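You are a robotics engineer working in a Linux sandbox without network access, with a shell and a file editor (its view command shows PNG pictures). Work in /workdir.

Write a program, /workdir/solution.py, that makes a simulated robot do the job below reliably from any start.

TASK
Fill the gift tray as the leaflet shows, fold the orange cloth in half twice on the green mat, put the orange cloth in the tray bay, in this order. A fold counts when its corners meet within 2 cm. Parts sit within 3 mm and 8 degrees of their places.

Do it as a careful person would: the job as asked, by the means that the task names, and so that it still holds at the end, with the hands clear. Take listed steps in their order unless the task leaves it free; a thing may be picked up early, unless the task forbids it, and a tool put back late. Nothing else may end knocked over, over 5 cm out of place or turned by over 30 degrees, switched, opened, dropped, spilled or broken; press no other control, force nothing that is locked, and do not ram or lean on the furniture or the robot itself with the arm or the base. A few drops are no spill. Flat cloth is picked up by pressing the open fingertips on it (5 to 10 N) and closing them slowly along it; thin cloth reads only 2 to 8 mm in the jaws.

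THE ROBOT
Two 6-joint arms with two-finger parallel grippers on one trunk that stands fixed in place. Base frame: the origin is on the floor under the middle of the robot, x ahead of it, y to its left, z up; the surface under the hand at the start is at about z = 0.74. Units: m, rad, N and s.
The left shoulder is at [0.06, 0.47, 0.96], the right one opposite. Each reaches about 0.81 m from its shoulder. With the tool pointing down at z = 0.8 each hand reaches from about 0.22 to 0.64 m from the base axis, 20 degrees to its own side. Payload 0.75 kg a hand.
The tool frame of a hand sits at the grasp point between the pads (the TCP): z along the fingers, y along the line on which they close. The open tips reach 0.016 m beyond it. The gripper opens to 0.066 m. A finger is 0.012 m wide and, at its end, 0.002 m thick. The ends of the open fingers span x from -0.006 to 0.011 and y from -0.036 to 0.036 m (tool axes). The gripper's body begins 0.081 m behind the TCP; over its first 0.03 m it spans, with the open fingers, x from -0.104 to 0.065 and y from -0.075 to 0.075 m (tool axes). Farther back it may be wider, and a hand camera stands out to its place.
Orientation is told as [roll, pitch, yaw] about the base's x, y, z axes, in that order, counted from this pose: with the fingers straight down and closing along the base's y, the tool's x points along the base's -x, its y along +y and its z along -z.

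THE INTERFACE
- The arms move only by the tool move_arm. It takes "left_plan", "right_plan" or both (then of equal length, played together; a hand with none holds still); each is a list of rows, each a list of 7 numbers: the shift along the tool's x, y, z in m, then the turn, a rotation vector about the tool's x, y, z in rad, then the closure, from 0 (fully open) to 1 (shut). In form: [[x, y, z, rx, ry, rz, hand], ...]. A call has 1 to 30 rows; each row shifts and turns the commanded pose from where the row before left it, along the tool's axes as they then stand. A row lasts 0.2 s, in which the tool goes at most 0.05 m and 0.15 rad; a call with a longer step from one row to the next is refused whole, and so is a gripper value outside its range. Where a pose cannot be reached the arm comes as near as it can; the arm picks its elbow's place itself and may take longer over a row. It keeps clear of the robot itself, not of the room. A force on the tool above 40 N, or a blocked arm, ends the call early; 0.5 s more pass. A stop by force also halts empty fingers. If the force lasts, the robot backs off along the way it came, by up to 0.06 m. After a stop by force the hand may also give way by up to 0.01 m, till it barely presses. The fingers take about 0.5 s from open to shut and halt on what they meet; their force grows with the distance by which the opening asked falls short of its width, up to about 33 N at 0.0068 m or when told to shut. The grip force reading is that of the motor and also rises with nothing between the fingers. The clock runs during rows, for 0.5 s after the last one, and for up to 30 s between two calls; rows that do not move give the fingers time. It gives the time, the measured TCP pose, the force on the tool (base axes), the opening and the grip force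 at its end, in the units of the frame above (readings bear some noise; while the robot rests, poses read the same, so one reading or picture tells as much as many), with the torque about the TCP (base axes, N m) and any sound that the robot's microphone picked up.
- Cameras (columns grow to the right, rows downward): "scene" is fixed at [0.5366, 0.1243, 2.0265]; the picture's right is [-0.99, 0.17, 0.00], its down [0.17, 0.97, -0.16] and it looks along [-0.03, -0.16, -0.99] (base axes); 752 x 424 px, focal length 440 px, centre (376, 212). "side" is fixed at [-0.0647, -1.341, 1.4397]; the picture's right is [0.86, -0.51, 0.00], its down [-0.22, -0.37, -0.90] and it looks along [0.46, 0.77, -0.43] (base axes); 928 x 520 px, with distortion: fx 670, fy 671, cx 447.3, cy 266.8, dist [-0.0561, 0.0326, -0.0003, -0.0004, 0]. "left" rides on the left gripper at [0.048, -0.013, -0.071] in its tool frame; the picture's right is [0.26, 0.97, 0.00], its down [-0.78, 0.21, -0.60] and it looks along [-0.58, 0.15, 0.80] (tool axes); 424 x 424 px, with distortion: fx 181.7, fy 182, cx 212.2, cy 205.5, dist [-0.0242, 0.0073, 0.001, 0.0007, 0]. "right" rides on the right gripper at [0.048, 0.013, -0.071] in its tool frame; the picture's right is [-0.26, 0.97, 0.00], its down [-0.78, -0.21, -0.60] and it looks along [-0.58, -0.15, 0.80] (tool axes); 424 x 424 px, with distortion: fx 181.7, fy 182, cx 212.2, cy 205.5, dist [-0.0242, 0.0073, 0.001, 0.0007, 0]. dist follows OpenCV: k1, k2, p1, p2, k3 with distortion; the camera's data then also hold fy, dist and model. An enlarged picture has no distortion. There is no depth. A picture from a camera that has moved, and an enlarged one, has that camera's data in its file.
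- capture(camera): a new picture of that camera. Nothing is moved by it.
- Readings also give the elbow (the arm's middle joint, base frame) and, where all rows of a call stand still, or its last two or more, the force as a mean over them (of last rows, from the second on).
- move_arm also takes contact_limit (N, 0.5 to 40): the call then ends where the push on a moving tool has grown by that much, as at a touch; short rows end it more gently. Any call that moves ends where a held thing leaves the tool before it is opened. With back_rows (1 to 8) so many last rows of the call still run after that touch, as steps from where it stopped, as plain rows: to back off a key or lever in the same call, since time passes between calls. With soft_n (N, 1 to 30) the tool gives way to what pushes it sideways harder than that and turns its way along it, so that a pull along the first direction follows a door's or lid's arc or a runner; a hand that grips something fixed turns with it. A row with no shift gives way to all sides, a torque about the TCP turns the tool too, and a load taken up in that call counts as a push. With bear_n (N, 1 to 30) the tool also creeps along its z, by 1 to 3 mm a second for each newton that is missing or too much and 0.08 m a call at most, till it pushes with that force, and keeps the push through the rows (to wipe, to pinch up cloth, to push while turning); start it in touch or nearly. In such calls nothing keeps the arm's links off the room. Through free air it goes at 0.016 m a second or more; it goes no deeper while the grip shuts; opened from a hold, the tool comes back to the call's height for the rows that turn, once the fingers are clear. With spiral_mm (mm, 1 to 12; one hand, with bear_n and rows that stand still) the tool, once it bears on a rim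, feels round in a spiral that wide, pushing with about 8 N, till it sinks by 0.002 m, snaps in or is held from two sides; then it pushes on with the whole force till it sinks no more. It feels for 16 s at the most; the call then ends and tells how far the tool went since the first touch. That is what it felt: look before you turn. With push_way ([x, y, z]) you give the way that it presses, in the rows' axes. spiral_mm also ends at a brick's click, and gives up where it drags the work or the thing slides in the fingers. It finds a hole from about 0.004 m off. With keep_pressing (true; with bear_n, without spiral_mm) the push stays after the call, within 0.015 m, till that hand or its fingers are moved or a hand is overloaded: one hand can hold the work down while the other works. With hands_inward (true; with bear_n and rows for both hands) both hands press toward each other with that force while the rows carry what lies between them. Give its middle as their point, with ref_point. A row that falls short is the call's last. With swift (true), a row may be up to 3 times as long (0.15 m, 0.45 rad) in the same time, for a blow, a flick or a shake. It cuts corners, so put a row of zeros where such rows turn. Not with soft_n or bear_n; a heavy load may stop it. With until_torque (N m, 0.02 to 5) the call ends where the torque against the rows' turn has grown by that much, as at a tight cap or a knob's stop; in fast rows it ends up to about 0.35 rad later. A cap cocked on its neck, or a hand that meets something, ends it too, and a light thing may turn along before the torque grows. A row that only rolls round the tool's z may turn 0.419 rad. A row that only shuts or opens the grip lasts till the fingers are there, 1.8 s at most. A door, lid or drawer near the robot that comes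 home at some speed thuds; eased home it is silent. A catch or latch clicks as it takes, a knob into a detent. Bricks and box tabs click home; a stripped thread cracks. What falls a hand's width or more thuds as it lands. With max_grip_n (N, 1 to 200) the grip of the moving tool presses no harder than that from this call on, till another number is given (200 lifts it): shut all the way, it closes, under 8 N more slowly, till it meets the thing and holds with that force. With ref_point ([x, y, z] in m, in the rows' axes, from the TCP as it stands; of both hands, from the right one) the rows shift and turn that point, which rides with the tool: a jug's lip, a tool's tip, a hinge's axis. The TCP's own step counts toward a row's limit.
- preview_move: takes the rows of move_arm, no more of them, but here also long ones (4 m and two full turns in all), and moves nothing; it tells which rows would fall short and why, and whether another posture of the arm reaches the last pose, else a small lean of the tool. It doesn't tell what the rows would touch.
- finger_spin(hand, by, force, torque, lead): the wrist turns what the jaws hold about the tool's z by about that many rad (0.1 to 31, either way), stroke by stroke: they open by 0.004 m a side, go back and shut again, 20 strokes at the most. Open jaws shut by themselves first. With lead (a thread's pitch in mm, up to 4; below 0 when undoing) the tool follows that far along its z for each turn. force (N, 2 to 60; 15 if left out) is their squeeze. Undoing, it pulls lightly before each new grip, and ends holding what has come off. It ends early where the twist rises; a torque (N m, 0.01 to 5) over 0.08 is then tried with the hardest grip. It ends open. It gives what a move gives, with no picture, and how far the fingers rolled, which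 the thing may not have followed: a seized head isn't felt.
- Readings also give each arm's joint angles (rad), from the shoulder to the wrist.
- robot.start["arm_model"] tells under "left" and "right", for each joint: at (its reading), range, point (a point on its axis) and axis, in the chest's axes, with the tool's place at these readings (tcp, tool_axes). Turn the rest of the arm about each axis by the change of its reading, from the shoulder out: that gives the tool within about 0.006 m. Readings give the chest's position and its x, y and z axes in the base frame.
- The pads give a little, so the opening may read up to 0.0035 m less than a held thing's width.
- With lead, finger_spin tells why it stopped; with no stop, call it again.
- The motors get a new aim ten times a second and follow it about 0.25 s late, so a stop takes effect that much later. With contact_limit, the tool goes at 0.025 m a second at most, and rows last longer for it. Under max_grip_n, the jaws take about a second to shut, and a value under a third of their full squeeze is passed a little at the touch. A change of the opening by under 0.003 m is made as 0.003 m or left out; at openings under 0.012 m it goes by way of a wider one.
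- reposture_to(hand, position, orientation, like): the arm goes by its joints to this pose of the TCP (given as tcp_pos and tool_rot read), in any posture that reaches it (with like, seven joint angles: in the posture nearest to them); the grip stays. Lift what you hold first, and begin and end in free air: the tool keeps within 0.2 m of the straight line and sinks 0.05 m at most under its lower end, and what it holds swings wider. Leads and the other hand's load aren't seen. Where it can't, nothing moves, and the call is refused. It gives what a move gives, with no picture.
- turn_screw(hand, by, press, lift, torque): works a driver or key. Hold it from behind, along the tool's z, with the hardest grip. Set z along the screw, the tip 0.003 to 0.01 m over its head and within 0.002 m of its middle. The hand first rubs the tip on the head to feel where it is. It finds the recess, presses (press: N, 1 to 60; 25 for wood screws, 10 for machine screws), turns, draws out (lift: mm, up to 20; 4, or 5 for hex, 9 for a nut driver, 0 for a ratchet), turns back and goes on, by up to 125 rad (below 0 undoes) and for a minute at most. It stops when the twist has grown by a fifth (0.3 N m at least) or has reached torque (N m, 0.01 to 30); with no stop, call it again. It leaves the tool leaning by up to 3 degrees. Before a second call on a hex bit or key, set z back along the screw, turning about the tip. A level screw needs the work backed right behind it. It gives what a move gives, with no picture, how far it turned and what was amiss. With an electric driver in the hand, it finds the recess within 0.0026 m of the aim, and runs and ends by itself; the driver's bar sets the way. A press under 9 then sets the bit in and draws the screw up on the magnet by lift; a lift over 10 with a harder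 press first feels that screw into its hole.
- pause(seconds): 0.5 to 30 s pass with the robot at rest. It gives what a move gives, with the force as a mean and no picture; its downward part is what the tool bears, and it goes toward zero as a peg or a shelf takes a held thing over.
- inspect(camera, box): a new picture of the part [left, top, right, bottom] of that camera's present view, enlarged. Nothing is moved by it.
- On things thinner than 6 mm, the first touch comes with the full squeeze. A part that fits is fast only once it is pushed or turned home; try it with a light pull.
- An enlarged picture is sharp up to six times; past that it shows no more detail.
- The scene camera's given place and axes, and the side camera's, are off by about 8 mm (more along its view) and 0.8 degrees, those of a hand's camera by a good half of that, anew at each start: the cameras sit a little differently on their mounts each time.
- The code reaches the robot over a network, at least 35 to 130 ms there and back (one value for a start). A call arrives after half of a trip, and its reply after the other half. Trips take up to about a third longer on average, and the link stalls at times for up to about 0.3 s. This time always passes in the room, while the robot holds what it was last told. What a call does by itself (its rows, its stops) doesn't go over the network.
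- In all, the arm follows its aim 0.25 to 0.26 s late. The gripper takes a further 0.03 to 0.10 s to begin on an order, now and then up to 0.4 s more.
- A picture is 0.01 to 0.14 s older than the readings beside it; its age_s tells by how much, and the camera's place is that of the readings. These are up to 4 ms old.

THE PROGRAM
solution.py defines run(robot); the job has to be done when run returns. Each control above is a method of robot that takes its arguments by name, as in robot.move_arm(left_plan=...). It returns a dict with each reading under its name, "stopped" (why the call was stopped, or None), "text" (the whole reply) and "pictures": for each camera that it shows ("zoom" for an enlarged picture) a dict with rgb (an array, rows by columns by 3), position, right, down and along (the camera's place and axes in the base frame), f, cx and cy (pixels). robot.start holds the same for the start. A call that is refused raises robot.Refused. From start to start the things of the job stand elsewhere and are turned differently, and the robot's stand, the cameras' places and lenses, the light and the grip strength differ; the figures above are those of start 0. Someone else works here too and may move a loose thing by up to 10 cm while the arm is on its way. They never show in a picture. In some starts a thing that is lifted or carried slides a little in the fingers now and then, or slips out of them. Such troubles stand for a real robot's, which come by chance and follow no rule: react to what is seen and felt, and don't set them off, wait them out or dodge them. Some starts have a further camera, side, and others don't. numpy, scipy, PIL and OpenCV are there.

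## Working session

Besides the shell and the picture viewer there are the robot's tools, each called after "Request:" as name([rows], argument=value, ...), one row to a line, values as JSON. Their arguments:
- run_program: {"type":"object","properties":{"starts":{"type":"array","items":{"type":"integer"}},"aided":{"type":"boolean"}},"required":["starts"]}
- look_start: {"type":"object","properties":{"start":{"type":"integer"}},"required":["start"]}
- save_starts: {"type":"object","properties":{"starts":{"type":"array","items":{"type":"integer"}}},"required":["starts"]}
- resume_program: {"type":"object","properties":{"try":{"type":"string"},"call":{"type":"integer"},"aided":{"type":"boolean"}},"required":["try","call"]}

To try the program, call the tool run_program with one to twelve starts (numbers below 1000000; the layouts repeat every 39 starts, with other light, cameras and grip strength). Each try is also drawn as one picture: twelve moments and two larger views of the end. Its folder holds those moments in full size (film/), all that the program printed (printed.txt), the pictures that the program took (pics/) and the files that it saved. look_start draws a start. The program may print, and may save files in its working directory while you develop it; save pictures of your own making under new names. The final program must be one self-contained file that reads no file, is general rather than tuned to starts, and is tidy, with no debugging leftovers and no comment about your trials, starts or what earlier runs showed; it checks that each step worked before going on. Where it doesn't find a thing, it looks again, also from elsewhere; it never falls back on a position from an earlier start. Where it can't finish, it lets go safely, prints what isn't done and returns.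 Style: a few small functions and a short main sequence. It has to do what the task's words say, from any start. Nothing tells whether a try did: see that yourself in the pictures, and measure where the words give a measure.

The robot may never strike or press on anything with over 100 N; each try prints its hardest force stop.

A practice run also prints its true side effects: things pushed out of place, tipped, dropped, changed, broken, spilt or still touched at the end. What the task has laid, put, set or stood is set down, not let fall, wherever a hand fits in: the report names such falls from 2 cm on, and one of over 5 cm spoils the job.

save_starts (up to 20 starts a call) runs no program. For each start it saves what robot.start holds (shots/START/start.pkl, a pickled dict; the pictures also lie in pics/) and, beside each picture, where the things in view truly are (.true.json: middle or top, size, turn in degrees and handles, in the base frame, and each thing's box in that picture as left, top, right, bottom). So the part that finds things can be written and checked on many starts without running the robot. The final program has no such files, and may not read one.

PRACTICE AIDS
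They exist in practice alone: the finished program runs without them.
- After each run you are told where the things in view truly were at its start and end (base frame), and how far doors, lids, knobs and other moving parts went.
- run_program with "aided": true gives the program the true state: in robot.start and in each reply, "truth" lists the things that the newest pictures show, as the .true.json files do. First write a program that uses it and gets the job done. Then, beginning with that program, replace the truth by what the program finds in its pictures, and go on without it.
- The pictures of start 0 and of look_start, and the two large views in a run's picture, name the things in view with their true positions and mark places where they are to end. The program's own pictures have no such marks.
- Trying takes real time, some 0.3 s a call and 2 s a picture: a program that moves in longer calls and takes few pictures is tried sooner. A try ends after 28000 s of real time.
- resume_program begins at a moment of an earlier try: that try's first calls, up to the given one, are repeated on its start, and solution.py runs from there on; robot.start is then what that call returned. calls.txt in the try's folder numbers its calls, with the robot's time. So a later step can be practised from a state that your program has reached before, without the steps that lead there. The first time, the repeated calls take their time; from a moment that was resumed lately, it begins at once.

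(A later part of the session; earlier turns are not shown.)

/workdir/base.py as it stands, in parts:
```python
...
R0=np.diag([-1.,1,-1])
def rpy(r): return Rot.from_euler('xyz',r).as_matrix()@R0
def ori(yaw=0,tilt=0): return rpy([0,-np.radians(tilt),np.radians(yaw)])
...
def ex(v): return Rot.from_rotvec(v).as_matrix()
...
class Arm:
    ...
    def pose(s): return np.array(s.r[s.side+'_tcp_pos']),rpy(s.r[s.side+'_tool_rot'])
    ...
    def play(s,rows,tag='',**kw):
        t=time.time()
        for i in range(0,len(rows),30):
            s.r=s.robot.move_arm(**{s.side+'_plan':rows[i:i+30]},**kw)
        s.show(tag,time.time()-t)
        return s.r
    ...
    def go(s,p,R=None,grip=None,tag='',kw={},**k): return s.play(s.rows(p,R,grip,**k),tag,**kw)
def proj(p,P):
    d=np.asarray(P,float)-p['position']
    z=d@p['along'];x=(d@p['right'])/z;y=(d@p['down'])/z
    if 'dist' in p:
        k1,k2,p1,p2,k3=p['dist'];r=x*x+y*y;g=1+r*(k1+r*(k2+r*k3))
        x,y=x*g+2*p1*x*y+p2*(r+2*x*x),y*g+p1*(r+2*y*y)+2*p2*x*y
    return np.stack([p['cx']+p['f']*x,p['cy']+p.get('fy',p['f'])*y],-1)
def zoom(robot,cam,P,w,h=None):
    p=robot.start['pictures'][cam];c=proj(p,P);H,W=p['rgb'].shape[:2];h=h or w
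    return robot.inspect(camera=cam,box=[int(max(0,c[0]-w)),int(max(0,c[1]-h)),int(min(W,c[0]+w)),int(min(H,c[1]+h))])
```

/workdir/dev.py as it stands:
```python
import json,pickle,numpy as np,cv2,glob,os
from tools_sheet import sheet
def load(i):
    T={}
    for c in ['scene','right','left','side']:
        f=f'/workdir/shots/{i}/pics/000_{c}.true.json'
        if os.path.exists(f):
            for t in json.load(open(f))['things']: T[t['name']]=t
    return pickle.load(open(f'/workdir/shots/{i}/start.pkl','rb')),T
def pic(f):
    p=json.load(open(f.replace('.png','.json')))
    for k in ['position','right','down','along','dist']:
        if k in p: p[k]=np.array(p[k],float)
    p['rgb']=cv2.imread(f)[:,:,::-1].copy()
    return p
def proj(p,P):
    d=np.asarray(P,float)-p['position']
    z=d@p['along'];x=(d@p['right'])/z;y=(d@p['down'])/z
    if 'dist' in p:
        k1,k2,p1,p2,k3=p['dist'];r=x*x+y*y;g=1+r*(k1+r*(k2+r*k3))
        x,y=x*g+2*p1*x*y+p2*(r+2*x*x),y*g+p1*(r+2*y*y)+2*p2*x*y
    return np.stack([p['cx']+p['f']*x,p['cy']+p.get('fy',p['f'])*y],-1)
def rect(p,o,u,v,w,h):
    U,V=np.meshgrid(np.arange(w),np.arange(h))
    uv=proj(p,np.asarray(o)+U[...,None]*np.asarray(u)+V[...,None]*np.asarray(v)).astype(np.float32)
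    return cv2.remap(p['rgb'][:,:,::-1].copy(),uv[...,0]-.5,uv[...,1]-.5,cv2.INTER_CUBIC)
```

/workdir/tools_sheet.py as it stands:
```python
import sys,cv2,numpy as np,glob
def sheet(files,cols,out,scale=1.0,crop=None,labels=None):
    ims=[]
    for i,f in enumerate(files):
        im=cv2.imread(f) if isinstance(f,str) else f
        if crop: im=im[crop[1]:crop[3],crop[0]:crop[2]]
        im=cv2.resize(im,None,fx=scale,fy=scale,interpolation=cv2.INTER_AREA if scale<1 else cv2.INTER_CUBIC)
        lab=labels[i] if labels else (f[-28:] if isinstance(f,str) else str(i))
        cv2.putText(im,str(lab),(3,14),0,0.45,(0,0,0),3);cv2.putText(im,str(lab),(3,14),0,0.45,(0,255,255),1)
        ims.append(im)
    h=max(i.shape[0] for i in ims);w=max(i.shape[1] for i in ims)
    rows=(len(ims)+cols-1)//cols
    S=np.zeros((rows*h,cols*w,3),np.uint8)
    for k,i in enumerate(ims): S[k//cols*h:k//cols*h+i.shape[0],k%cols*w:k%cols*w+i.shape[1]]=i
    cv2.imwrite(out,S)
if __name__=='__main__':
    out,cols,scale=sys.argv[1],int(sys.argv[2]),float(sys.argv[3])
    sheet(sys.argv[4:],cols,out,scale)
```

View /workdir/tmp/a.png

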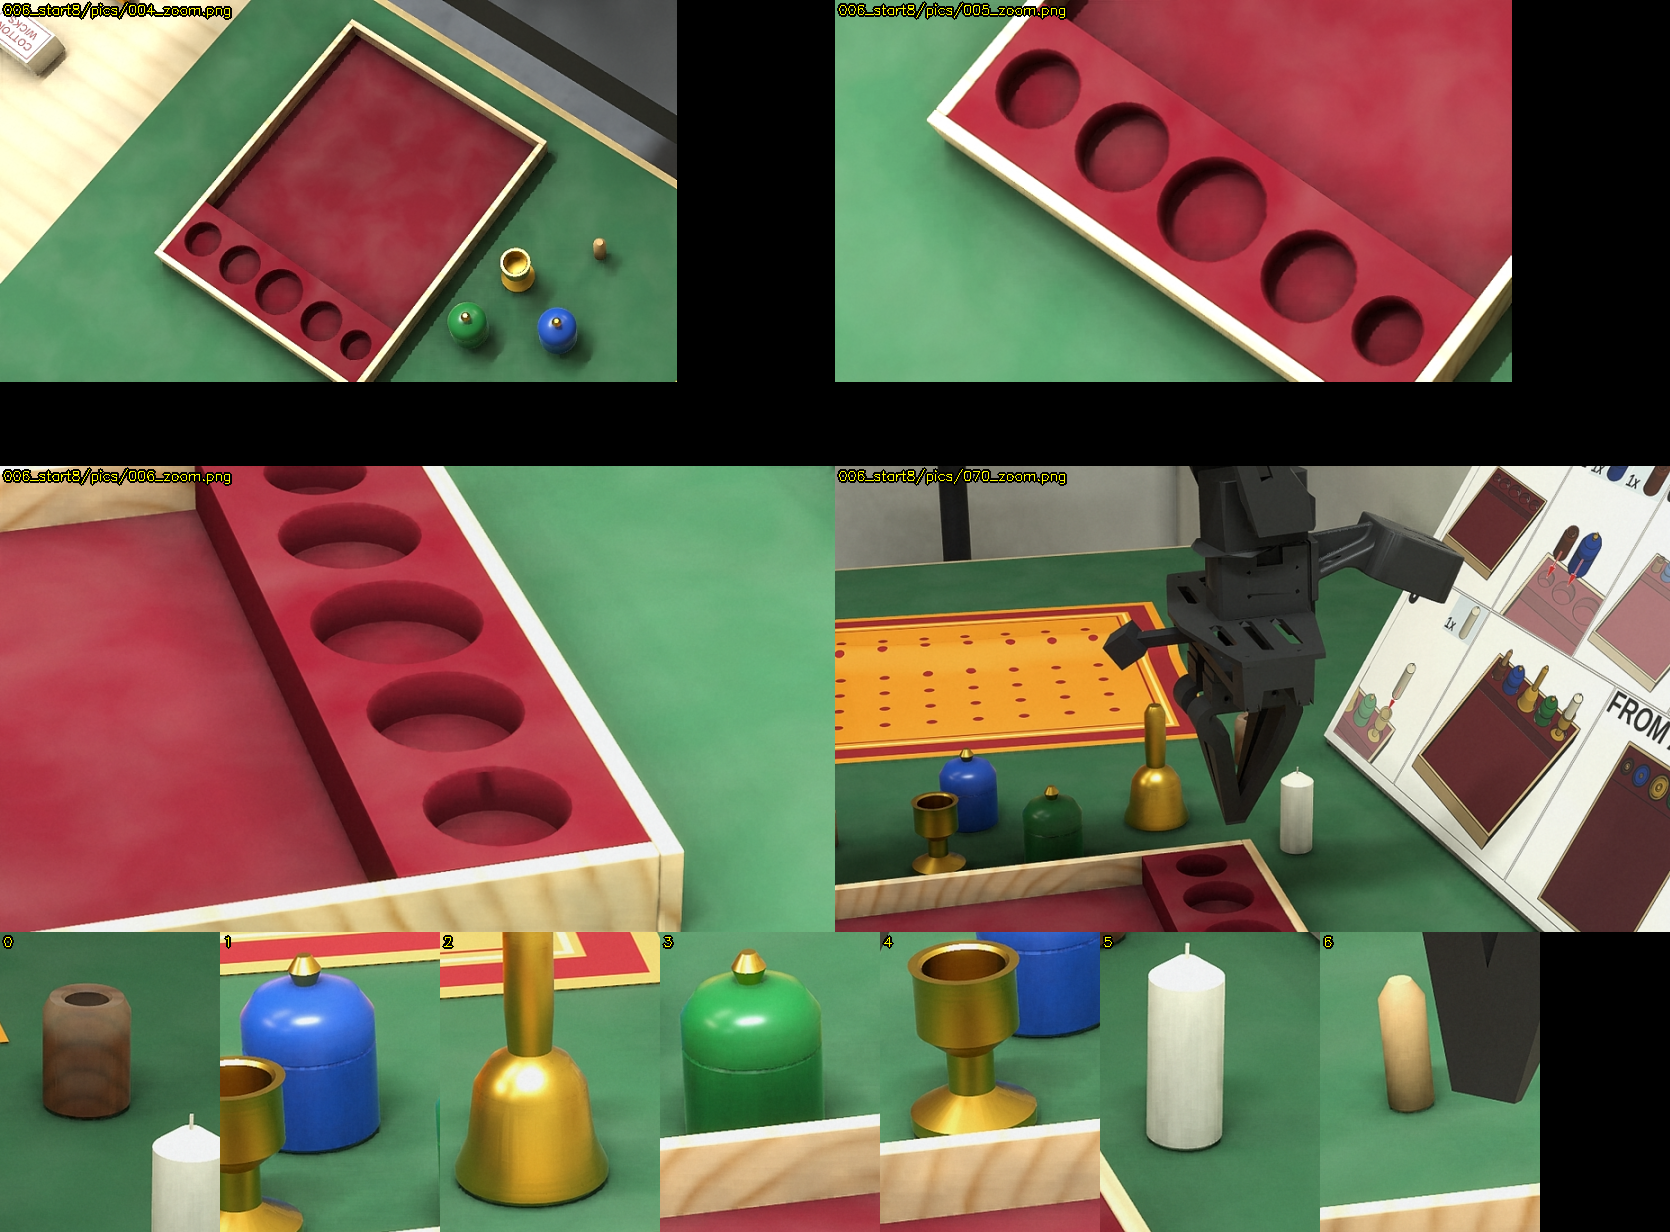

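View /workdir/tmp/b.png

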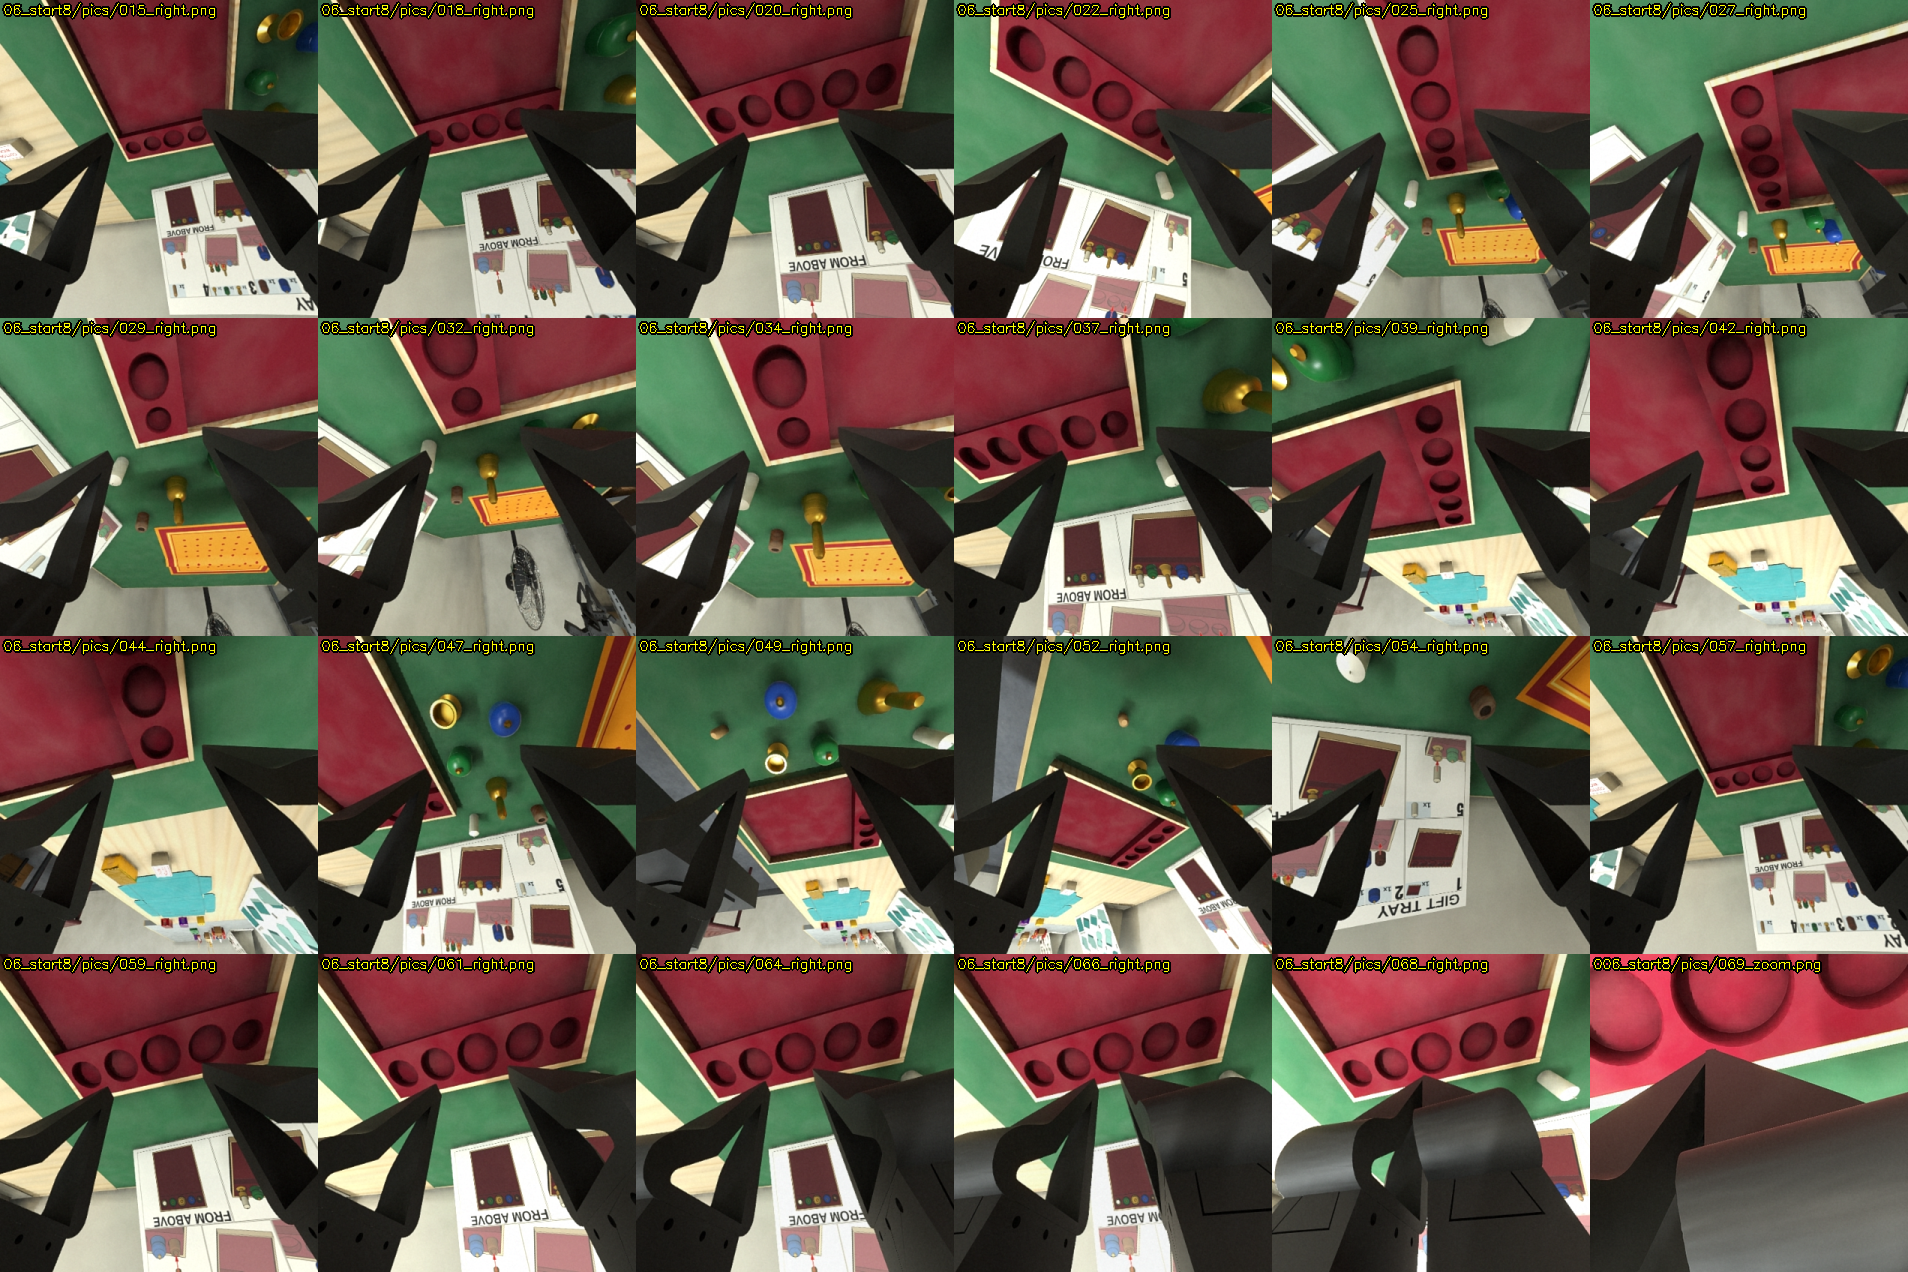

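```bash
cd /workdir; cat > fit1.py <<'E'
from dev import *
from base import rpy,rv,ex,ori,R0
from scipy.optimize import least_squares
from scipy.ndimage import map_coordinates,gaussian_filter
def moved(p,x,about=None):
    q=dict(p);R=ex(x[3:6]);c=p['position'] if about is None else about
    q['position']=c+R@(p['position']-c)+x[:3]
    for k in ['right','down','along']: q[k]=R@p[k]
    return q
def seg(a,b,n): 
    t=(np.arange(n)+.5)/n;return np.array(a)+t[:,None]*(np.array(b)-a)
def tray_edges(tr,cam,zb=.762):
    P=[];N=[];K=[]
    for ax,h,o in [(0,.153,.122),(1,.122,.153)]:
        for sg in (1,-1):
            n=np.zeros(3);n[ax]=sg;t=np.zeros(3);t[1-ax]=1
            c=(cam-tr)@n
            s=np.linspace(-1,1,40)*(o-.012)
            Q=np.r_[tr[:2],0]+s[:,None]*t
            A=Q+n*h;A[:,2]=.764 if c<h else .74
            B=Q+n*(h-.006);B[:,2]=.764 if c>h-.006 else np.where(B[:,0]-tr[0]>.085,zb,.745)
            P+=[A,B];N+=[np.tile(t,(40,1))]*2;K+=[np.tile(n,(40,1)),np.tile(-n,(40,1))]
    return np.vstack(P),np.vstack(N),np.vstack(K)
def feat(p):
    I=gaussian_filter(p['rgb'].astype(float),(.7,.7,0))+8
    r,g,b=I.transpose(2,0,1)
    return np.minimum(r/g,g/r*1.15).clip(0,.9),I.max(2)<45
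def search(p,F,P,Tn,Out,rng):
    u=proj(p,P);t=proj(p,P+Tn*1e-4)-u;n=np.c_[-t[:,1],t[:,0]];n/=np.linalg.norm(n,axis=1)[:,None]
    n*=np.sign(((proj(p,P+Out*1e-4)-u)*n).sum(1))[:,None]
    s=np.arange(-rng,rng+.1,.5);L=u[:,None]+s[None,:,None]*n[:,None]-.5
    V=map_coordinates(F[0],[L[...,1],L[...,0]],order=1,cval=np.nan)
    dark=map_coordinates(F[1].astype(float),[L[...,1],L[...,0]],order=1)>0
    G=np.nan_to_num(V[:,:-4]-V[:,4:]);G[dark[:,:-4]|dark[:,4:]]=0
    k=G.argmax(1).clip(1,G.shape[1]-2);i=np.arange(len(k));a,b,c=G[i,k-1],G[i,k],G[i,k+1]
    d=s[k+2]+.5*np.clip(.5*(a-c)/np.minimum(a-2*b+c,-1e-9),-1,1)
    ok=(b>.12)&((P-p['position'])@p['along']>.02)
    return u+n*d[:,None],n,ok
def fit(p,tr,x=None,rngs=(25,18,12,8,5,3,3),pri=(.01,.05)):
    F=feat(p);x=np.zeros(6) if x is None else x
    for rng in rngs:
        q=moved(p,x);P,Tn,Out=tray_edges(tr,q['position']);m,n,ok=search(q,F,P,Tn,Out,rng)
        f=lambda x:np.r_[((proj(moved(p,x),P[ok])-m[ok])*n[ok]).sum(1),x[:3]/pri[0],x[3:]/pri[1]]
        r=least_squares(f,x,loss='cauchy',f_scale=max(.7,rng/5),x_scale=1e-3);x=r.x
    return x,ok.sum(),np.median(abs(r.fun)),(P,m,ok)
if __name__=='__main__':
    T,D=pickle.load(open('runs/006_start8/data1.pkl','rb'));tr=np.array(T['red-lined gift tray']['centre'])
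    ims=[]
    for tag,r,P,cp,cR in D:
        if tag not in('hand','s'):continue
        p=list(P.values())[0]
        x,n,e,(Q,m,ok)=fit(p,tr,rngs=(25,18,12,8,5,3,3) if tag=='hand' else (60,40,20,10,5,5))
        tcp=np.array(r['right_tcp_pos']);R=rpy(r['right_tool_rot'])
        dt=p['position']+x[:3]+ex(x[3:])@(tcp-p['position'])-tcp
        print(tag,cp.round(2),np.round(r['right_joint angles'],2),'dcam',(x[:3]*1e3).round(1),'rot',np.degrees(x[3:]).round(1),'tool',np.degrees(R.T@x[3:]).round(1),'dtcp',(dt*1e3).round(1),n,round(e,2))
        im=p['rgb'][:,:,::-1].copy()
        for u in proj(moved(p,x),Q):
            if abs(u).max()<2000: cv2.circle(im,tuple(u.astype(int)),1,(255,0,0),-1)
        if tag=='hand': ims.append(im)
        else:
            q=moved(p,x);cv2.imwrite('tmp/tray%d.png'%int(p['f']),rect(q,[tr[0]+.16,tr[1]+.13,.762],[0,-.0002,0],[-.0002,0,0],1300,450))
    sheet(ims,7,'tmp/a.png',.6)
E
python3 fit1.py; ls tmp
```

```text
a.png
b.png
c.pngTraceback (most recent call last):
  File "/workdir/fit1.py", line 53, in <module>
    tcp=np.array(r['right_tcp_pos']);R=rpy(r['right_tool_rot'])
                 ~^^^^^^^^^^^^^^^^^
KeyError: 'right_tcp_pos'
```

View /workdir/tmp/a.png

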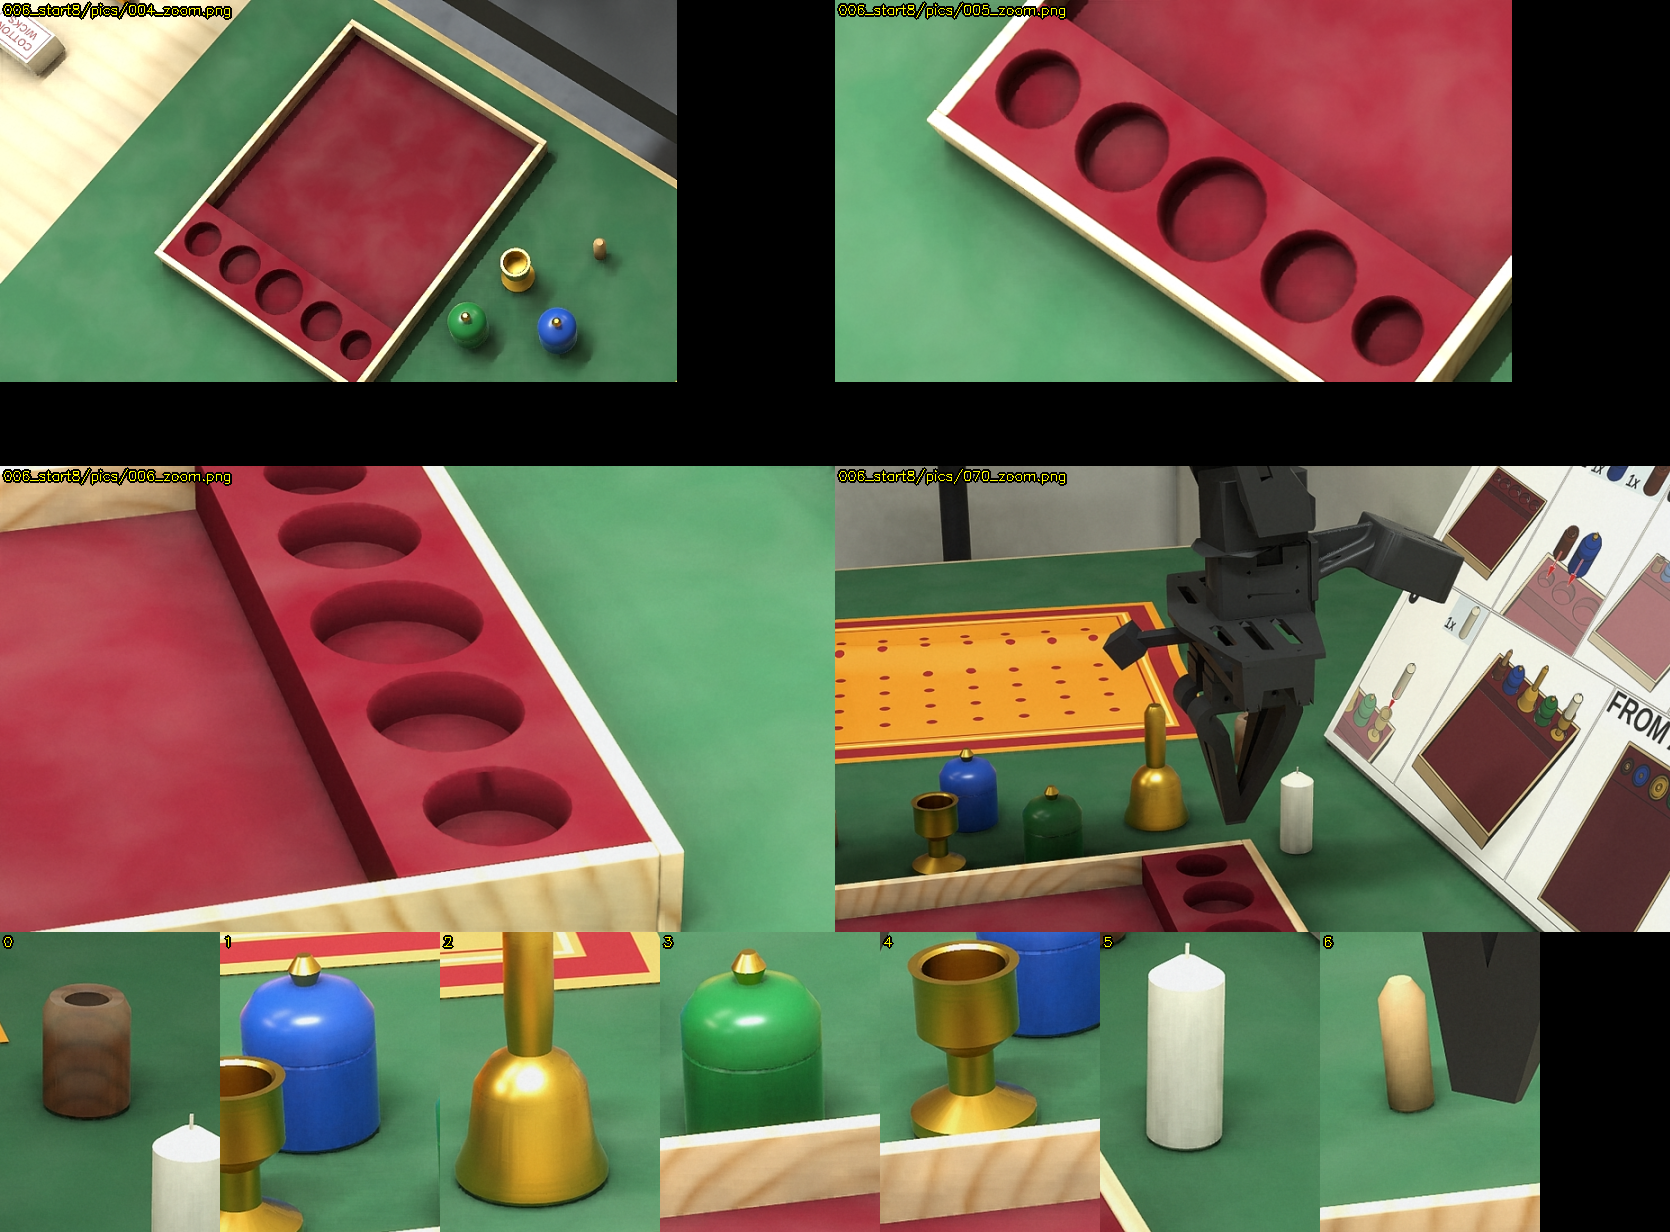

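```bash
cd /workdir; python3 - <<'E'
import pickle
T,D=pickle.load(open('runs/006_start8/data1.pkl','rb'))
print(D[0][1].keys());print(D[12][1].keys())
E
sed -i "s/        tcp=np.array(r\['right_tcp_pos'\]);R=rpy(r\['right_tool_rot'\])/        tcp,R=cp,cR/; s/,np.round(r\['right_joint angles'\],2)//" fit1.py; python3 fit1.py
```

```text
dict_keys(['stopped', 'text', '2.65 times; it has an f, cx and cy of its own', 'truth'])
dict_keys(['stopped', 'text', 'taken', 'truth'])
s [ 0.3 -0.7  1. ] dcam [ 20.4  -0.1 -13.7] rot [-0.9  0.8 -0.1] tool [1.2 0.  0.1] dtcp [  4.6 -15.7   4.7] 265 0.46
s [ 0.3 -0.7  1. ] dcam [ 31.8   1.9 -18. ] rot [-1.   1.4  0.1] tool [ 1.7  0.4 -0.1] dtcp [  8.2 -17.    6. ] 95 0.11
hand [ 0.4  -0.38  0.95] dcam [ 7.2 -1.7 -3.7] rot [-0.  -1.6  0.6] tool [ 0.  -1.6 -0.6] dtcp [ 9.2 -1.2 -2.3] 170 0.55
hand [ 0.46 -0.38  0.9 ] dcam [ 3.7 -0.9 -2.6] rot [ 0.  -2.   1.1] tool [-0.  -2.  -1.1] dtcp [ 6.2  0.1 -0.8] 117 0.59
hand [ 0.51 -0.38  0.85] dcam [ 4.5  4.4 -2.3] rot [-1.1 -1.6  0.7] tool [ 1.1 -1.6 -0.7] dtcp [ 6.6  3.7 -0.7] 99 0.36
hand [ 0.51 -0.38  0.85] dcam [ 3.3  9.  -1.3] rot [-1.3 -1.3  0.7] tool [ 1.8  0.1 -0.7] dtcp [ 4.6  7.9 -0.9] 112 0.5
hand [ 0.51 -0.38  0.85] dcam [-14.2  57.2 -32. ] rot [ -5.7 -10.3  -0.9] tool [10.3  5.7  0.9] dtcp [ -0.6  49.7 -32.9] 73 0.25
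hand [ 0.51 -0.48  0.85] dcam [ 1.4  2.8 -9.8] rot [ 0.8 -1.5  1.1] tool [ 1.5 -0.8 -1.1] dtcp [ 2.1  3.9 -8.8] 171 0.37
hand [ 0.51 -0.3   0.85] dcam [  1.4  18.8 -18.3] rot [-1.3 -2.5  0.6] tool [ 2.5  1.3 -0.6] dtcp [  4.   17.3 -18.7] 75 0.14
hand [ 0.51 -0.3   0.85] dcam [ 2.2 11.3 -8.9] rot [-0.4 -1.1  0.8] tool [ 0.8  0.4 -1.1] dtcp [ 2.1 11.2 -9.1] 78 0.14
hand [ 0.51 -0.3   0.81] dcam [ 0.1 12.3 -6. ] rot [-0.5 -1.8  1. ] tool [ 1.8  0.5 -1. ] dtcp [ 1.4 12.  -6. ] 61 0.12
hand [ 0.51 -0.3   0.85] dcam [ 7.9  9.  -5.6] rot [-1.8 -0.8  0.5] tool [ 1.8 -0.8 -0.5] dtcp [ 8.9  7.5 -4.5] 76 0.34
hand [ 0.51 -0.3   0.85] dcam [-1.5  0.5 -1.5] rot [-0.9 -1.7  0.7] tool [-1.7 -0.9 -0.7] dtcp [ 1.  -0.6 -1.1] 185 0.34
hand [ 0.51 -0.38  0.85] dcam [ 1.7 -0.3 -5.4] rot [-1.9 -1.1  0.4] tool [-1.1 -1.9 -0.4] dtcp [ 3.2 -2.4 -4. ] 119 0.51
hand [ 0.51 -0.48  0.85] dcam [  1.9 -13.3 -16.1] rot [-0.2 -1.5  0.8] tool [-1.5 -0.2 -0.8] dtcp [  4.1 -13.7 -16.3] 78 0.23
hand [ 0.4  -0.18  0.88] dcam [ 31.6   9.6 -10.3] rot [-1.7  1.3 -1. ] tool [1.7 1.3 1. ] dtcp [ 29.8   6.6 -11.1] 78 0.25
hand [ 0.4  -0.18  0.88] dcam [-4.   1.2  1. ] rot [ 0.2 -2.2  1. ] tool [-2.2  0.2 -1. ] dtcp [-0.6  1.3  0.4] 173 0.32
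hand [ 0.3  -0.18  0.88] dcam [ 1.8  3.3 -1.3] rot [ 0.4 -1.8  1. ] tool [-1.6 -1.  -1. ] dtcp [ 4.6  4.2 -0.9] 191 0.37
hand [ 0.6  -0.18  0.88] dcam [0. 0. 0.] rot [0. 0. 0.] tool [0. 0. 0.] dtcp [0. 0. 0.] 0 0.0
hand [ 0.4  -0.38  0.95] dcam [ 7.9 -1.2 -3.4] rot [-0.1 -1.6  0.6] tool [ 0.1 -1.6 -0.6] dtcp [ 9.8 -0.8 -2. ] 167 0.57
hand [ 0.51 -0.38  0.85] dcam [ 3.9  4.  -2.5] rot [-1.  -1.7  0.8] tool [ 1.  -1.7 -0.8] dtcp [ 6.1  3.5 -0.8] 97 0.36
```

```bash
cd /workdir; ls tmp; python3 - <<'E'
from fit1 import *
T,D=pickle.load(open('runs/006_start8/data1.pkl','rb'));tr=np.array(T['red-lined gift tray']['centre'])
p=D[0][2]['zoom'];x,n,e,_=fit(p,tr,rngs=(60,40,20,10,5,5))
p2=D[1][2]['zoom'];x,n,e,_=fit(p2,tr,x=x,rngs=(20,10,8,8),pri=(.001,.01));print(n,e)
x,n,e,_=fit(p,tr,rngs=(60,40,20,10,5,5))
q=moved(p2,x)
im=rect(q,[tr[0]+.16,tr[1]+.13,.763],[0,-.0002,0],[-.0002,0,0],1300,450)
for k in range(0,1300,50): cv2.line(im,(k,0),(k,12),(0,0,0),1);cv2.putText(im,str(130-k//5),(k-10,26),0,.35,(0,0,0))
for k in range(0,450,50): cv2.line(im,(0,k),(12,k),(0,0,0),1);cv2.putText(im,str(160-k//5),(14,k+4),0,.35,(0,0,0))
# wells by radial gradient
G=gaussian_filter(im[:,:,2].astype(float),2)
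for cy,r in [(.093,.016),(.05,.021),(0,.024),(-.05,.021),(-.095,.019)]:
    c=np.array([(0.13-cy)*5000,(.16-.116)*5000,r*5000])
    for it in range(4):
        a=np.linspace(0,6.283,90);s=np.arange(-18,18,.5)/(1+it)
        X=c[0]+(c[2]+s[None])*np.cos(a)[:,None];Y=c[1]+(c[2]+s[None])*np.sin(a)[:,None]
        V=map_coordinates(G,[Y,X],order=1);k=np.gradient(V,axis=1).argmax(1);px=X[np.arange(90),k];py=Y[np.arange(90),k]
        c=least_squares(lambda c:np.hypot(px-c[0],py-c[1])-c[2],c,loss='cauchy').x
    print('y %.1f x %.1f r %.1f'%(130-c[0]/5,160-c[1]/5,c[2]/5))
cv2.imwrite('tmp/a.png',im)
# side views of parts, rectified onto the plane through the axis
ims=[]
for tag,r,P,cp,cR in D[3:10]:
    p=P['zoom'];c=np.array(T[tag]['centre']);c[2]=.74
    v=c-p['position'];el=np.degrees(np.arctan2(-v[2],np.hypot(*v[:2])));print(tag,el)
    v[2]=0;v/=np.linalg.norm(v);u=np.array([v[1],-v[0],0])
    im=rect(p,c-u*.036+[0,0,.1],u*.0002,[0,0,-.0002],360,620);ims.append(im)
    for k in range(0,620,50): cv2.line(im,(0,k),(360,k),(255,255,255),1)
    for k in range(30,360,50): cv2.line(im,(k,0),(k,620),(255,255,255),1)
sheet(ims,7,'tmp/b.png',.75)
E
```

```text
a.png
b.png
c.png
tray1543.png
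tray3528.png
95 0.2007947100367044
y 94.2 x 116.3 r 14.6
y 53.3 x 116.2 r 19.7
y 2.4 x 116.0 r 22.7
y -45.7 x 115.9 r 19.7
y -91.8 x 115.7 r 17.7
incense stand 23.15513250550142
blue powder jar 24.87818367851172
brass bell 25.067993241090466
green powder jar 26.40555413428116
brass candlestick 26.406900614606286
white candle 26.056797928847686
stubby incense stick 25.246635460048186
```

View /workdir/tmp/a.png

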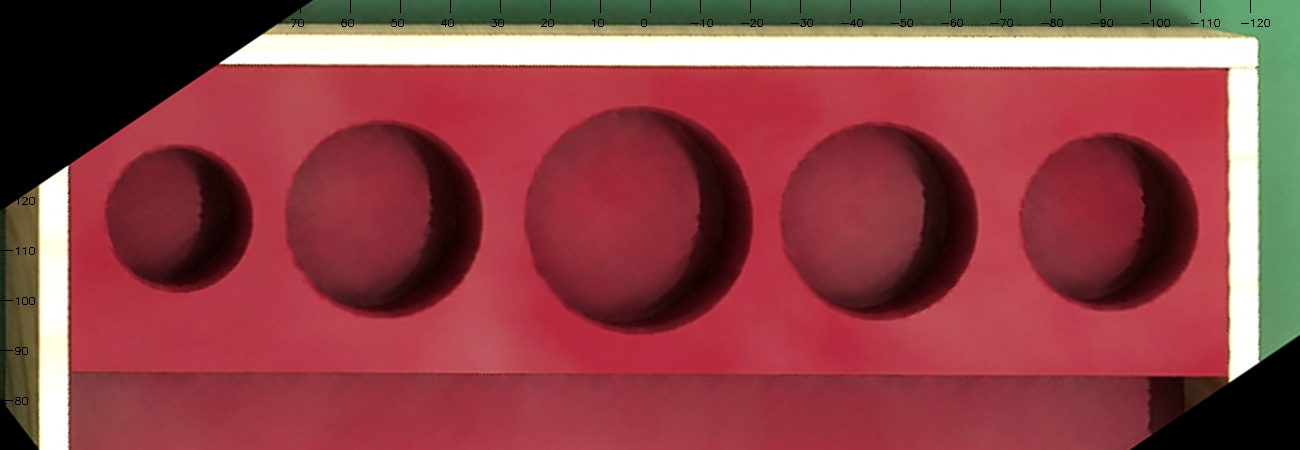

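View /workdir/tmp/b.png

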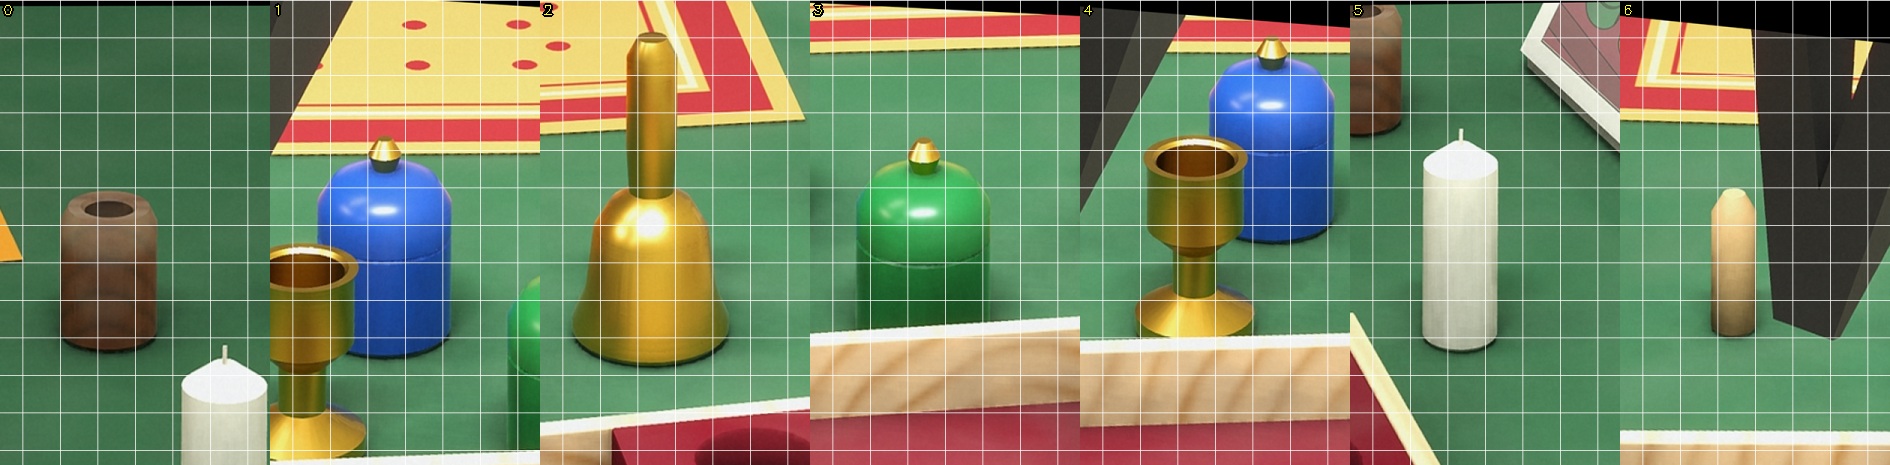

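```bash
cd /workdir; cat >> base.py <<'E'
def cloth(r):
    for t in r['truth']:
        if t['name']=='orange cloth': return t
def look(robot,tag,P=None,hand='left'):
    c=cloth(robot.capture(camera='scene'))
    P=c['centre'] if P is None else P
    zoom(robot,'side',P,160,100)
    print(tag,{k:v for k,v in c.items() if k not in('name','corners')})
    return c
E
cat base.py > solution.py; cat >> solution.py <<'E'
def run(robot):
    a=Arm(robot,'right');l=Arm(robot,'left')
    C=np.array(cloth(robot.start)['own_corners'])
    a.go([.3,-.6,1.0],ori(-20))
    A=(C[0]+C[3])/2;B=(C[1]+C[2])/2;u=(B-A)/np.linalg.norm(B-A);up=np.array([0,0,1.])
    yaw=np.degrees(np.arctan2(u[1],u[0]))
    P=A+u*.012
    l.go(P+up*.06,ori(yaw),grip=.4)
    l.go(P+up*.028,step=.01,hold=1)
    look(robot,'above',P)
    l.play([[0,0,0,0,0,0,.4]]*8,'bear',bear_n=7)
    look(robot,'bear',P)
    l.play([[0,0,0,0,0,0,g] for g in np.linspace(.4,1,12)]+[[0,0,0,0,0,0,1]]*2,'shut',bear_n=7);l.grip=1
    print(l.r['text'])
    look(robot,'shut',P);robot.capture(camera='left')
    l.go(l.cp,tag='still',hold=2)
    l.cp=l.pose()[0]
    Q=B-u*.012
    for k in range(1,5):
        rows=[]
        for t in np.linspace((k-1)/4,k/4,6)[1:]:
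            rows+=l.rows(P+(Q-P)*(1-np.cos(np.pi*t))/2+up*(.022+.12*np.sin(np.pi*t)))
        l.play(rows,'arc');look(robot,'arc',(A+B)/2);robot.capture(camera='left')
    l.go(l.cp,grip=.4,n=4)
    l.go(l.cp+up*.1)
    l.go([.25,.45,1.0],ori(0))
    look(robot,'end')
E
```

```text
(no output)
```

Request:
run_program(starts=[17], aided=true)

```text
start 17: the program ran to its end; ended at 30 s after 34 calls; force stops 0; side effects: none; picture: runs/007_start17/film.png
truly, at the start (base frame, m): incense stand middle [0.486, -0.073, 0.757], turned 167.0 degrees; blue powder jar middle [0.42, -0.018, 0.765], turned -57.0 degrees; brass bell middle [0.582, -0.05, 0.779], turned 103.0 degrees; green powder jar middle [0.285, -0.017, 0.765], turned 127.0 degrees; brass candlestick middle [0.384, -0.091, 0.763], turned 160.0 degrees; white candle middle [0.578, -0.11, 0.765], turned -104.0 degrees; stubby incense stick middle [0.526, -0.023, 0.758], turned 131.0 degrees; orange cloth middle [0.441, 0.24, 0.742], its own corners [[0.259, 0.391, 0.74], [0.284, 0.062, 0.74], [0.623, 0.088, 0.74], [0.598, 0.417, 0.74]], 100% lying open; green mat top [0.547, 0.02, 0.74], turned -90.0 degrees; tray bay top [0.365, -0.285, 0.745], turned -90.0 degrees; red-lined gift tray middle [0.396, -0.285, 0.752], turned -90.0 degrees
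truly, at the end (base frame, m): incense stand middle [0.486, -0.073, 0.757], turned 167.0 degrees; blue powder jar middle [0.42, -0.018, 0.765], turned -57.0 degrees; brass bell middle [0.582, -0.05, 0.779], turned 103.0 degrees; green powder jar middle [0.285, -0.017, 0.765], turned 127.0 degrees; brass candlestick middle [0.384, -0.091, 0.763], turned 160.0 degrees; white candle middle [0.578, -0.11, 0.765], turned -104.0 degrees; stubby incense stick middle [0.526, -0.023, 0.758], turned 131.0 degrees; orange cloth middle [0.447, 0.24, 0.741], its own corners [[0.278, 0.408, 0.74], [0.282, 0.068, 0.74], [0.622, 0.079, 0.74], [0.612, 0.408, 0.74]], 100% lying open; green mat top [0.547, 0.02, 0.74], turned -90.0 degrees; tray bay top [0.365, -0.285, 0.745], turned -90.0 degrees; gold parcel middle [0.337, -0.675, 0.757], turned -85.0 degrees; wick packet middle [0.447, -0.675, 0.755], turned -93.0 degrees; teal box lid flap middle [0.412, -0.783, 0.741], turned to 0.0 degrees (shut 90.0, open 0.0); teal box left lid wing middle [0.275, -0.896, 0.741], turned to 0.0 degrees (shut 90.0, open 0.0); teal box lid middle [0.412, -0.9, 0.741], turned to 0.0 degrees (shut 90.0, open 0.0); red-lined gift tray middle [0.396, -0.285, 0.752], turned -90.0 degrees
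truly, parts that move: teal box lid flap turns from 90 (shut) to 0 (open) degrees: 0 at the start, 0 to 0 on the way, 0 at the end; teal box left lid wing turns from 90 (shut) to 0 (open) degrees: 0 at the start, 0 to 0 on the way, 0 at the end; teal box lid turns from 90 (shut) to 0 (open) degrees: 0 at the start, 0 to 0 on the way, 0 at the end
99, -0.5978, 0.9963]
right_tool_rot: [0.023, 0.005, -0.349]
right_contact_force: [-1.3, 1.5, 0.3]
right_mean force: [-2.42, 1.5, -0.46]
right_torque: [-0.04, 0.13, 0.03]
right_grip_width: 0.066
right_gripper_force: 0.2
right_joint angles: [-0.506, -0.258, 0.0, 2.061, 0.021, 1.349, -0.162]
right_elbow: [0.0431, -0.4609, 1.2651]
left joints allow a turn about the tool's z of: [1.745, -4.363]
chest position: [-0.0001, -0.0001, 0.9601]
chest axes: [[1.0, 0.0, 0.0002], [0.0, 1.0, 0.0001], [-0.0002, -0.0001, 1.0]]
shut {'centre': [0.448, 0.24, 0.741], 'top_z': 0.758, 'own_corners': [[0.281, 0.408, 0.74], [0.282, 0.068, 0.74], [0.622, 0.079, 0.74], [0.613, 0.406, 0.74]], 'lies_open': 1.0}
still t=16.2 cmd [0.4294 0.392  0.768 ] err [  2.3  -5.  -10.7] [-0.77 -0.46  0.06] F [-3.8, 0.3, 9.0] w 0.0 25.6  rt 1.4
arc t=17.8 cmd [0.4328 0.3474 0.8469] err [ -5.1   4.4 -13.6] [-0.28  1.41  0.17] F [1.2, -0.3, -5.6] w 0.0 26.0  rt 2.0
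arc {'centre': [0.447, 0.24, 0.741], 'top_z': 0.755, 'own_corners': [[0.278, 0.408, 0.74], [0.282, 0.068, 0.74], [0.622, 0.079, 0.74], [0.612, 0.408, 0.74]], 'lies_open': 1.0}
arc t=19.5 cmd [0.441  0.2395 0.882 ] err [-2.5  4.3 -3.3] [-0.53  0.13  0.05] F [-6.8, 4.7, 0.1] w 0.0 25.7  rt 0.6
arc {'centre': [0.447, 0.24, 0.741], 'top_z': 0.755, 'own_corners': [[0.278, 0.408, 0.74], [0.282, 0.068, 0.74], [0.622, 0.079, 0.74], [0.612, 0.408, 0.74]], 'lies_open': 1.0}
arc t=21.3 cmd [0.4492 0.1316 0.8469] err [-3.7  5.1 -1.5] [-0.3   0.15  0.05] F [-8.1, 7.1, 0.5] w 0.0 25.9  rt 0.6
arc {'centre': [0.447, 0.24, 0.741], 'top_z': 0.755, 'own_corners': [[0.278, 0.408, 0.74], [0.282, 0.068, 0.74], [0.622, 0.079, 0.74], [0.612, 0.408, 0.74]], 'lies_open': 1.0}
arc t=23.1 cmd [0.4526 0.087  0.762 ] err [-2.9  7.2 -1.7] [0.08 0.41 0.17] F [-7.1, 7.5, 2.6] w 0.0 25.1  rt 0.8
arc {'centre': [0.447, 0.24, 0.741], 'top_z': 0.755, 'own_corners': [[0.278, 0.408, 0.74], [0.282, 0.068, 0.74], [0.622, 0.079, 0.74], [0.612, 0.408, 0.74]], 'lies_open': 1.0}
 t=25.2 cmd [0.4526 0.087  0.762 ] err [-2.5  7.  -1.8] [-0.02  0.29  0.17] F [-1.9, 2.5, 0.0] w 0.04 0.0  rt 1.1
 t=26.6 cmd [0.4526 0.087  0.862 ] err [ -4.6   6.5 -21.4] [0.99 1.28 0.24] F [1.8, -2.0, -5.5] w 0.04 0.2  rt 0.8
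 t=30.3 cmd [0.25 0.45 1.  ] err [-0.9  4.2 -6.5] [-0.8  -0.11 -0.12] F [4.4, -0.9, -0.1] w 0.04 0.0  rt 1.4
end {'centre': [0.447, 0.24, 0.741], 'top_z': 0.755, 'own_corners': [[0.278, 0.408, 0.74], [0.282, 0.068, 0.74], [0.622, 0.079, 0.74], [0.612, 0.408, 0.74]], 'lies_open': 1.0}
```

```bash
cd /workdir; cat > last.py <<'E'
import sys,glob
from tools_sheet import *
d=sorted(glob.glob('/workdir/runs/*'))[-1] if sys.argv[1]=='-' else sorted(glob.glob('/workdir/runs/%s*'%sys.argv[1]))[-1]
f=sorted(sum([glob.glob(d+'/pics/*%s.png'%k) for k in sys.argv[2].split(',')],[]))
f=[x for x in f if '/000_' not in x]
if len(sys.argv)>5: f=eval('f[%s]'%sys.argv[5])
print(d,len(f))
sheet(f,int(sys.argv[3]),'tmp/a.png',float(sys.argv[4]),labels=[x.split('/')[-1] for x in f])
E
python3 last.py - zoom 3 0.6; head -12 runs/*start17/printed.txt
```

```text
/workdir/runs/007_start17 8
 t=3.8 cmd [ 0.3 -0.6  1. ] err [-2.6  3.6 -4.7] [ 1.37  0.23 -0.  ] F [-4.9, 2.6, -3.0] w 0.066 0.0  rt 1.5
 t=7.0 cmd [0.4294 0.392  0.8   ] err [-0.4 -4.1  3.4] [-0.84 -0.3   0.23] F [2.3, 0.2, 3.7] w 0.0391 0.0  rt 1.3
 t=8.5 cmd [0.4294 0.392  0.768 ] err [ 1.4 -4.9  3. ] [-0.84 -0.29  0.17] F [0.4, -0.8, 2.4] w 0.0391 0.1  rt 0.9
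above {'centre': [0.441, 0.24, 0.742], 'top_z': 0.757, 'own_corners': [[0.259, 0.391, 0.74], [0.284, 0.062, 0.74], [0.623, 0.088, 0.74], [0.598, 0.417, 0.74]], 'lies_open': 1.0}
bear t=10.8 cmd [0.4294 0.392  0.768 ] err [  1.6  -4.2 -10.2] [-0.83 -0.35  0.17] F [-4.5, 1.5, 15.0] w 0.0398 1.7  rt 2.4
bear {'centre': [0.441, 0.24, 0.742], 'top_z': 0.757, 'own_corners': [[0.259, 0.391, 0.74], [0.284, 0.062, 0.74], [0.623, 0.088, 0.74], [0.598, 0.417, 0.74]], 'lies_open': 1.0}
shut t=14.9 cmd [0.4294 0.392  0.768 ] err [  2.2  -5.  -10.8] [-0.77 -0.46  0.06] F [-4.0, 1.5, 9.9] w 0.0 25.6  rt 6.5
time_s: 14.9
left_tcp_pos: [0.4316, 0.387, 0.7572]
left_tool_rot: [0.007, -0.014, -1.494]
left_contact_force: [-4.0, 1.5, 9.9]
left_mean force: [-3.4, 0.49, 10.32]
```

```bash
cd /workdir; python3 last.py - zoom 2 0.8 0:4
```

```text
/workdir/runs/007_start17 4
```

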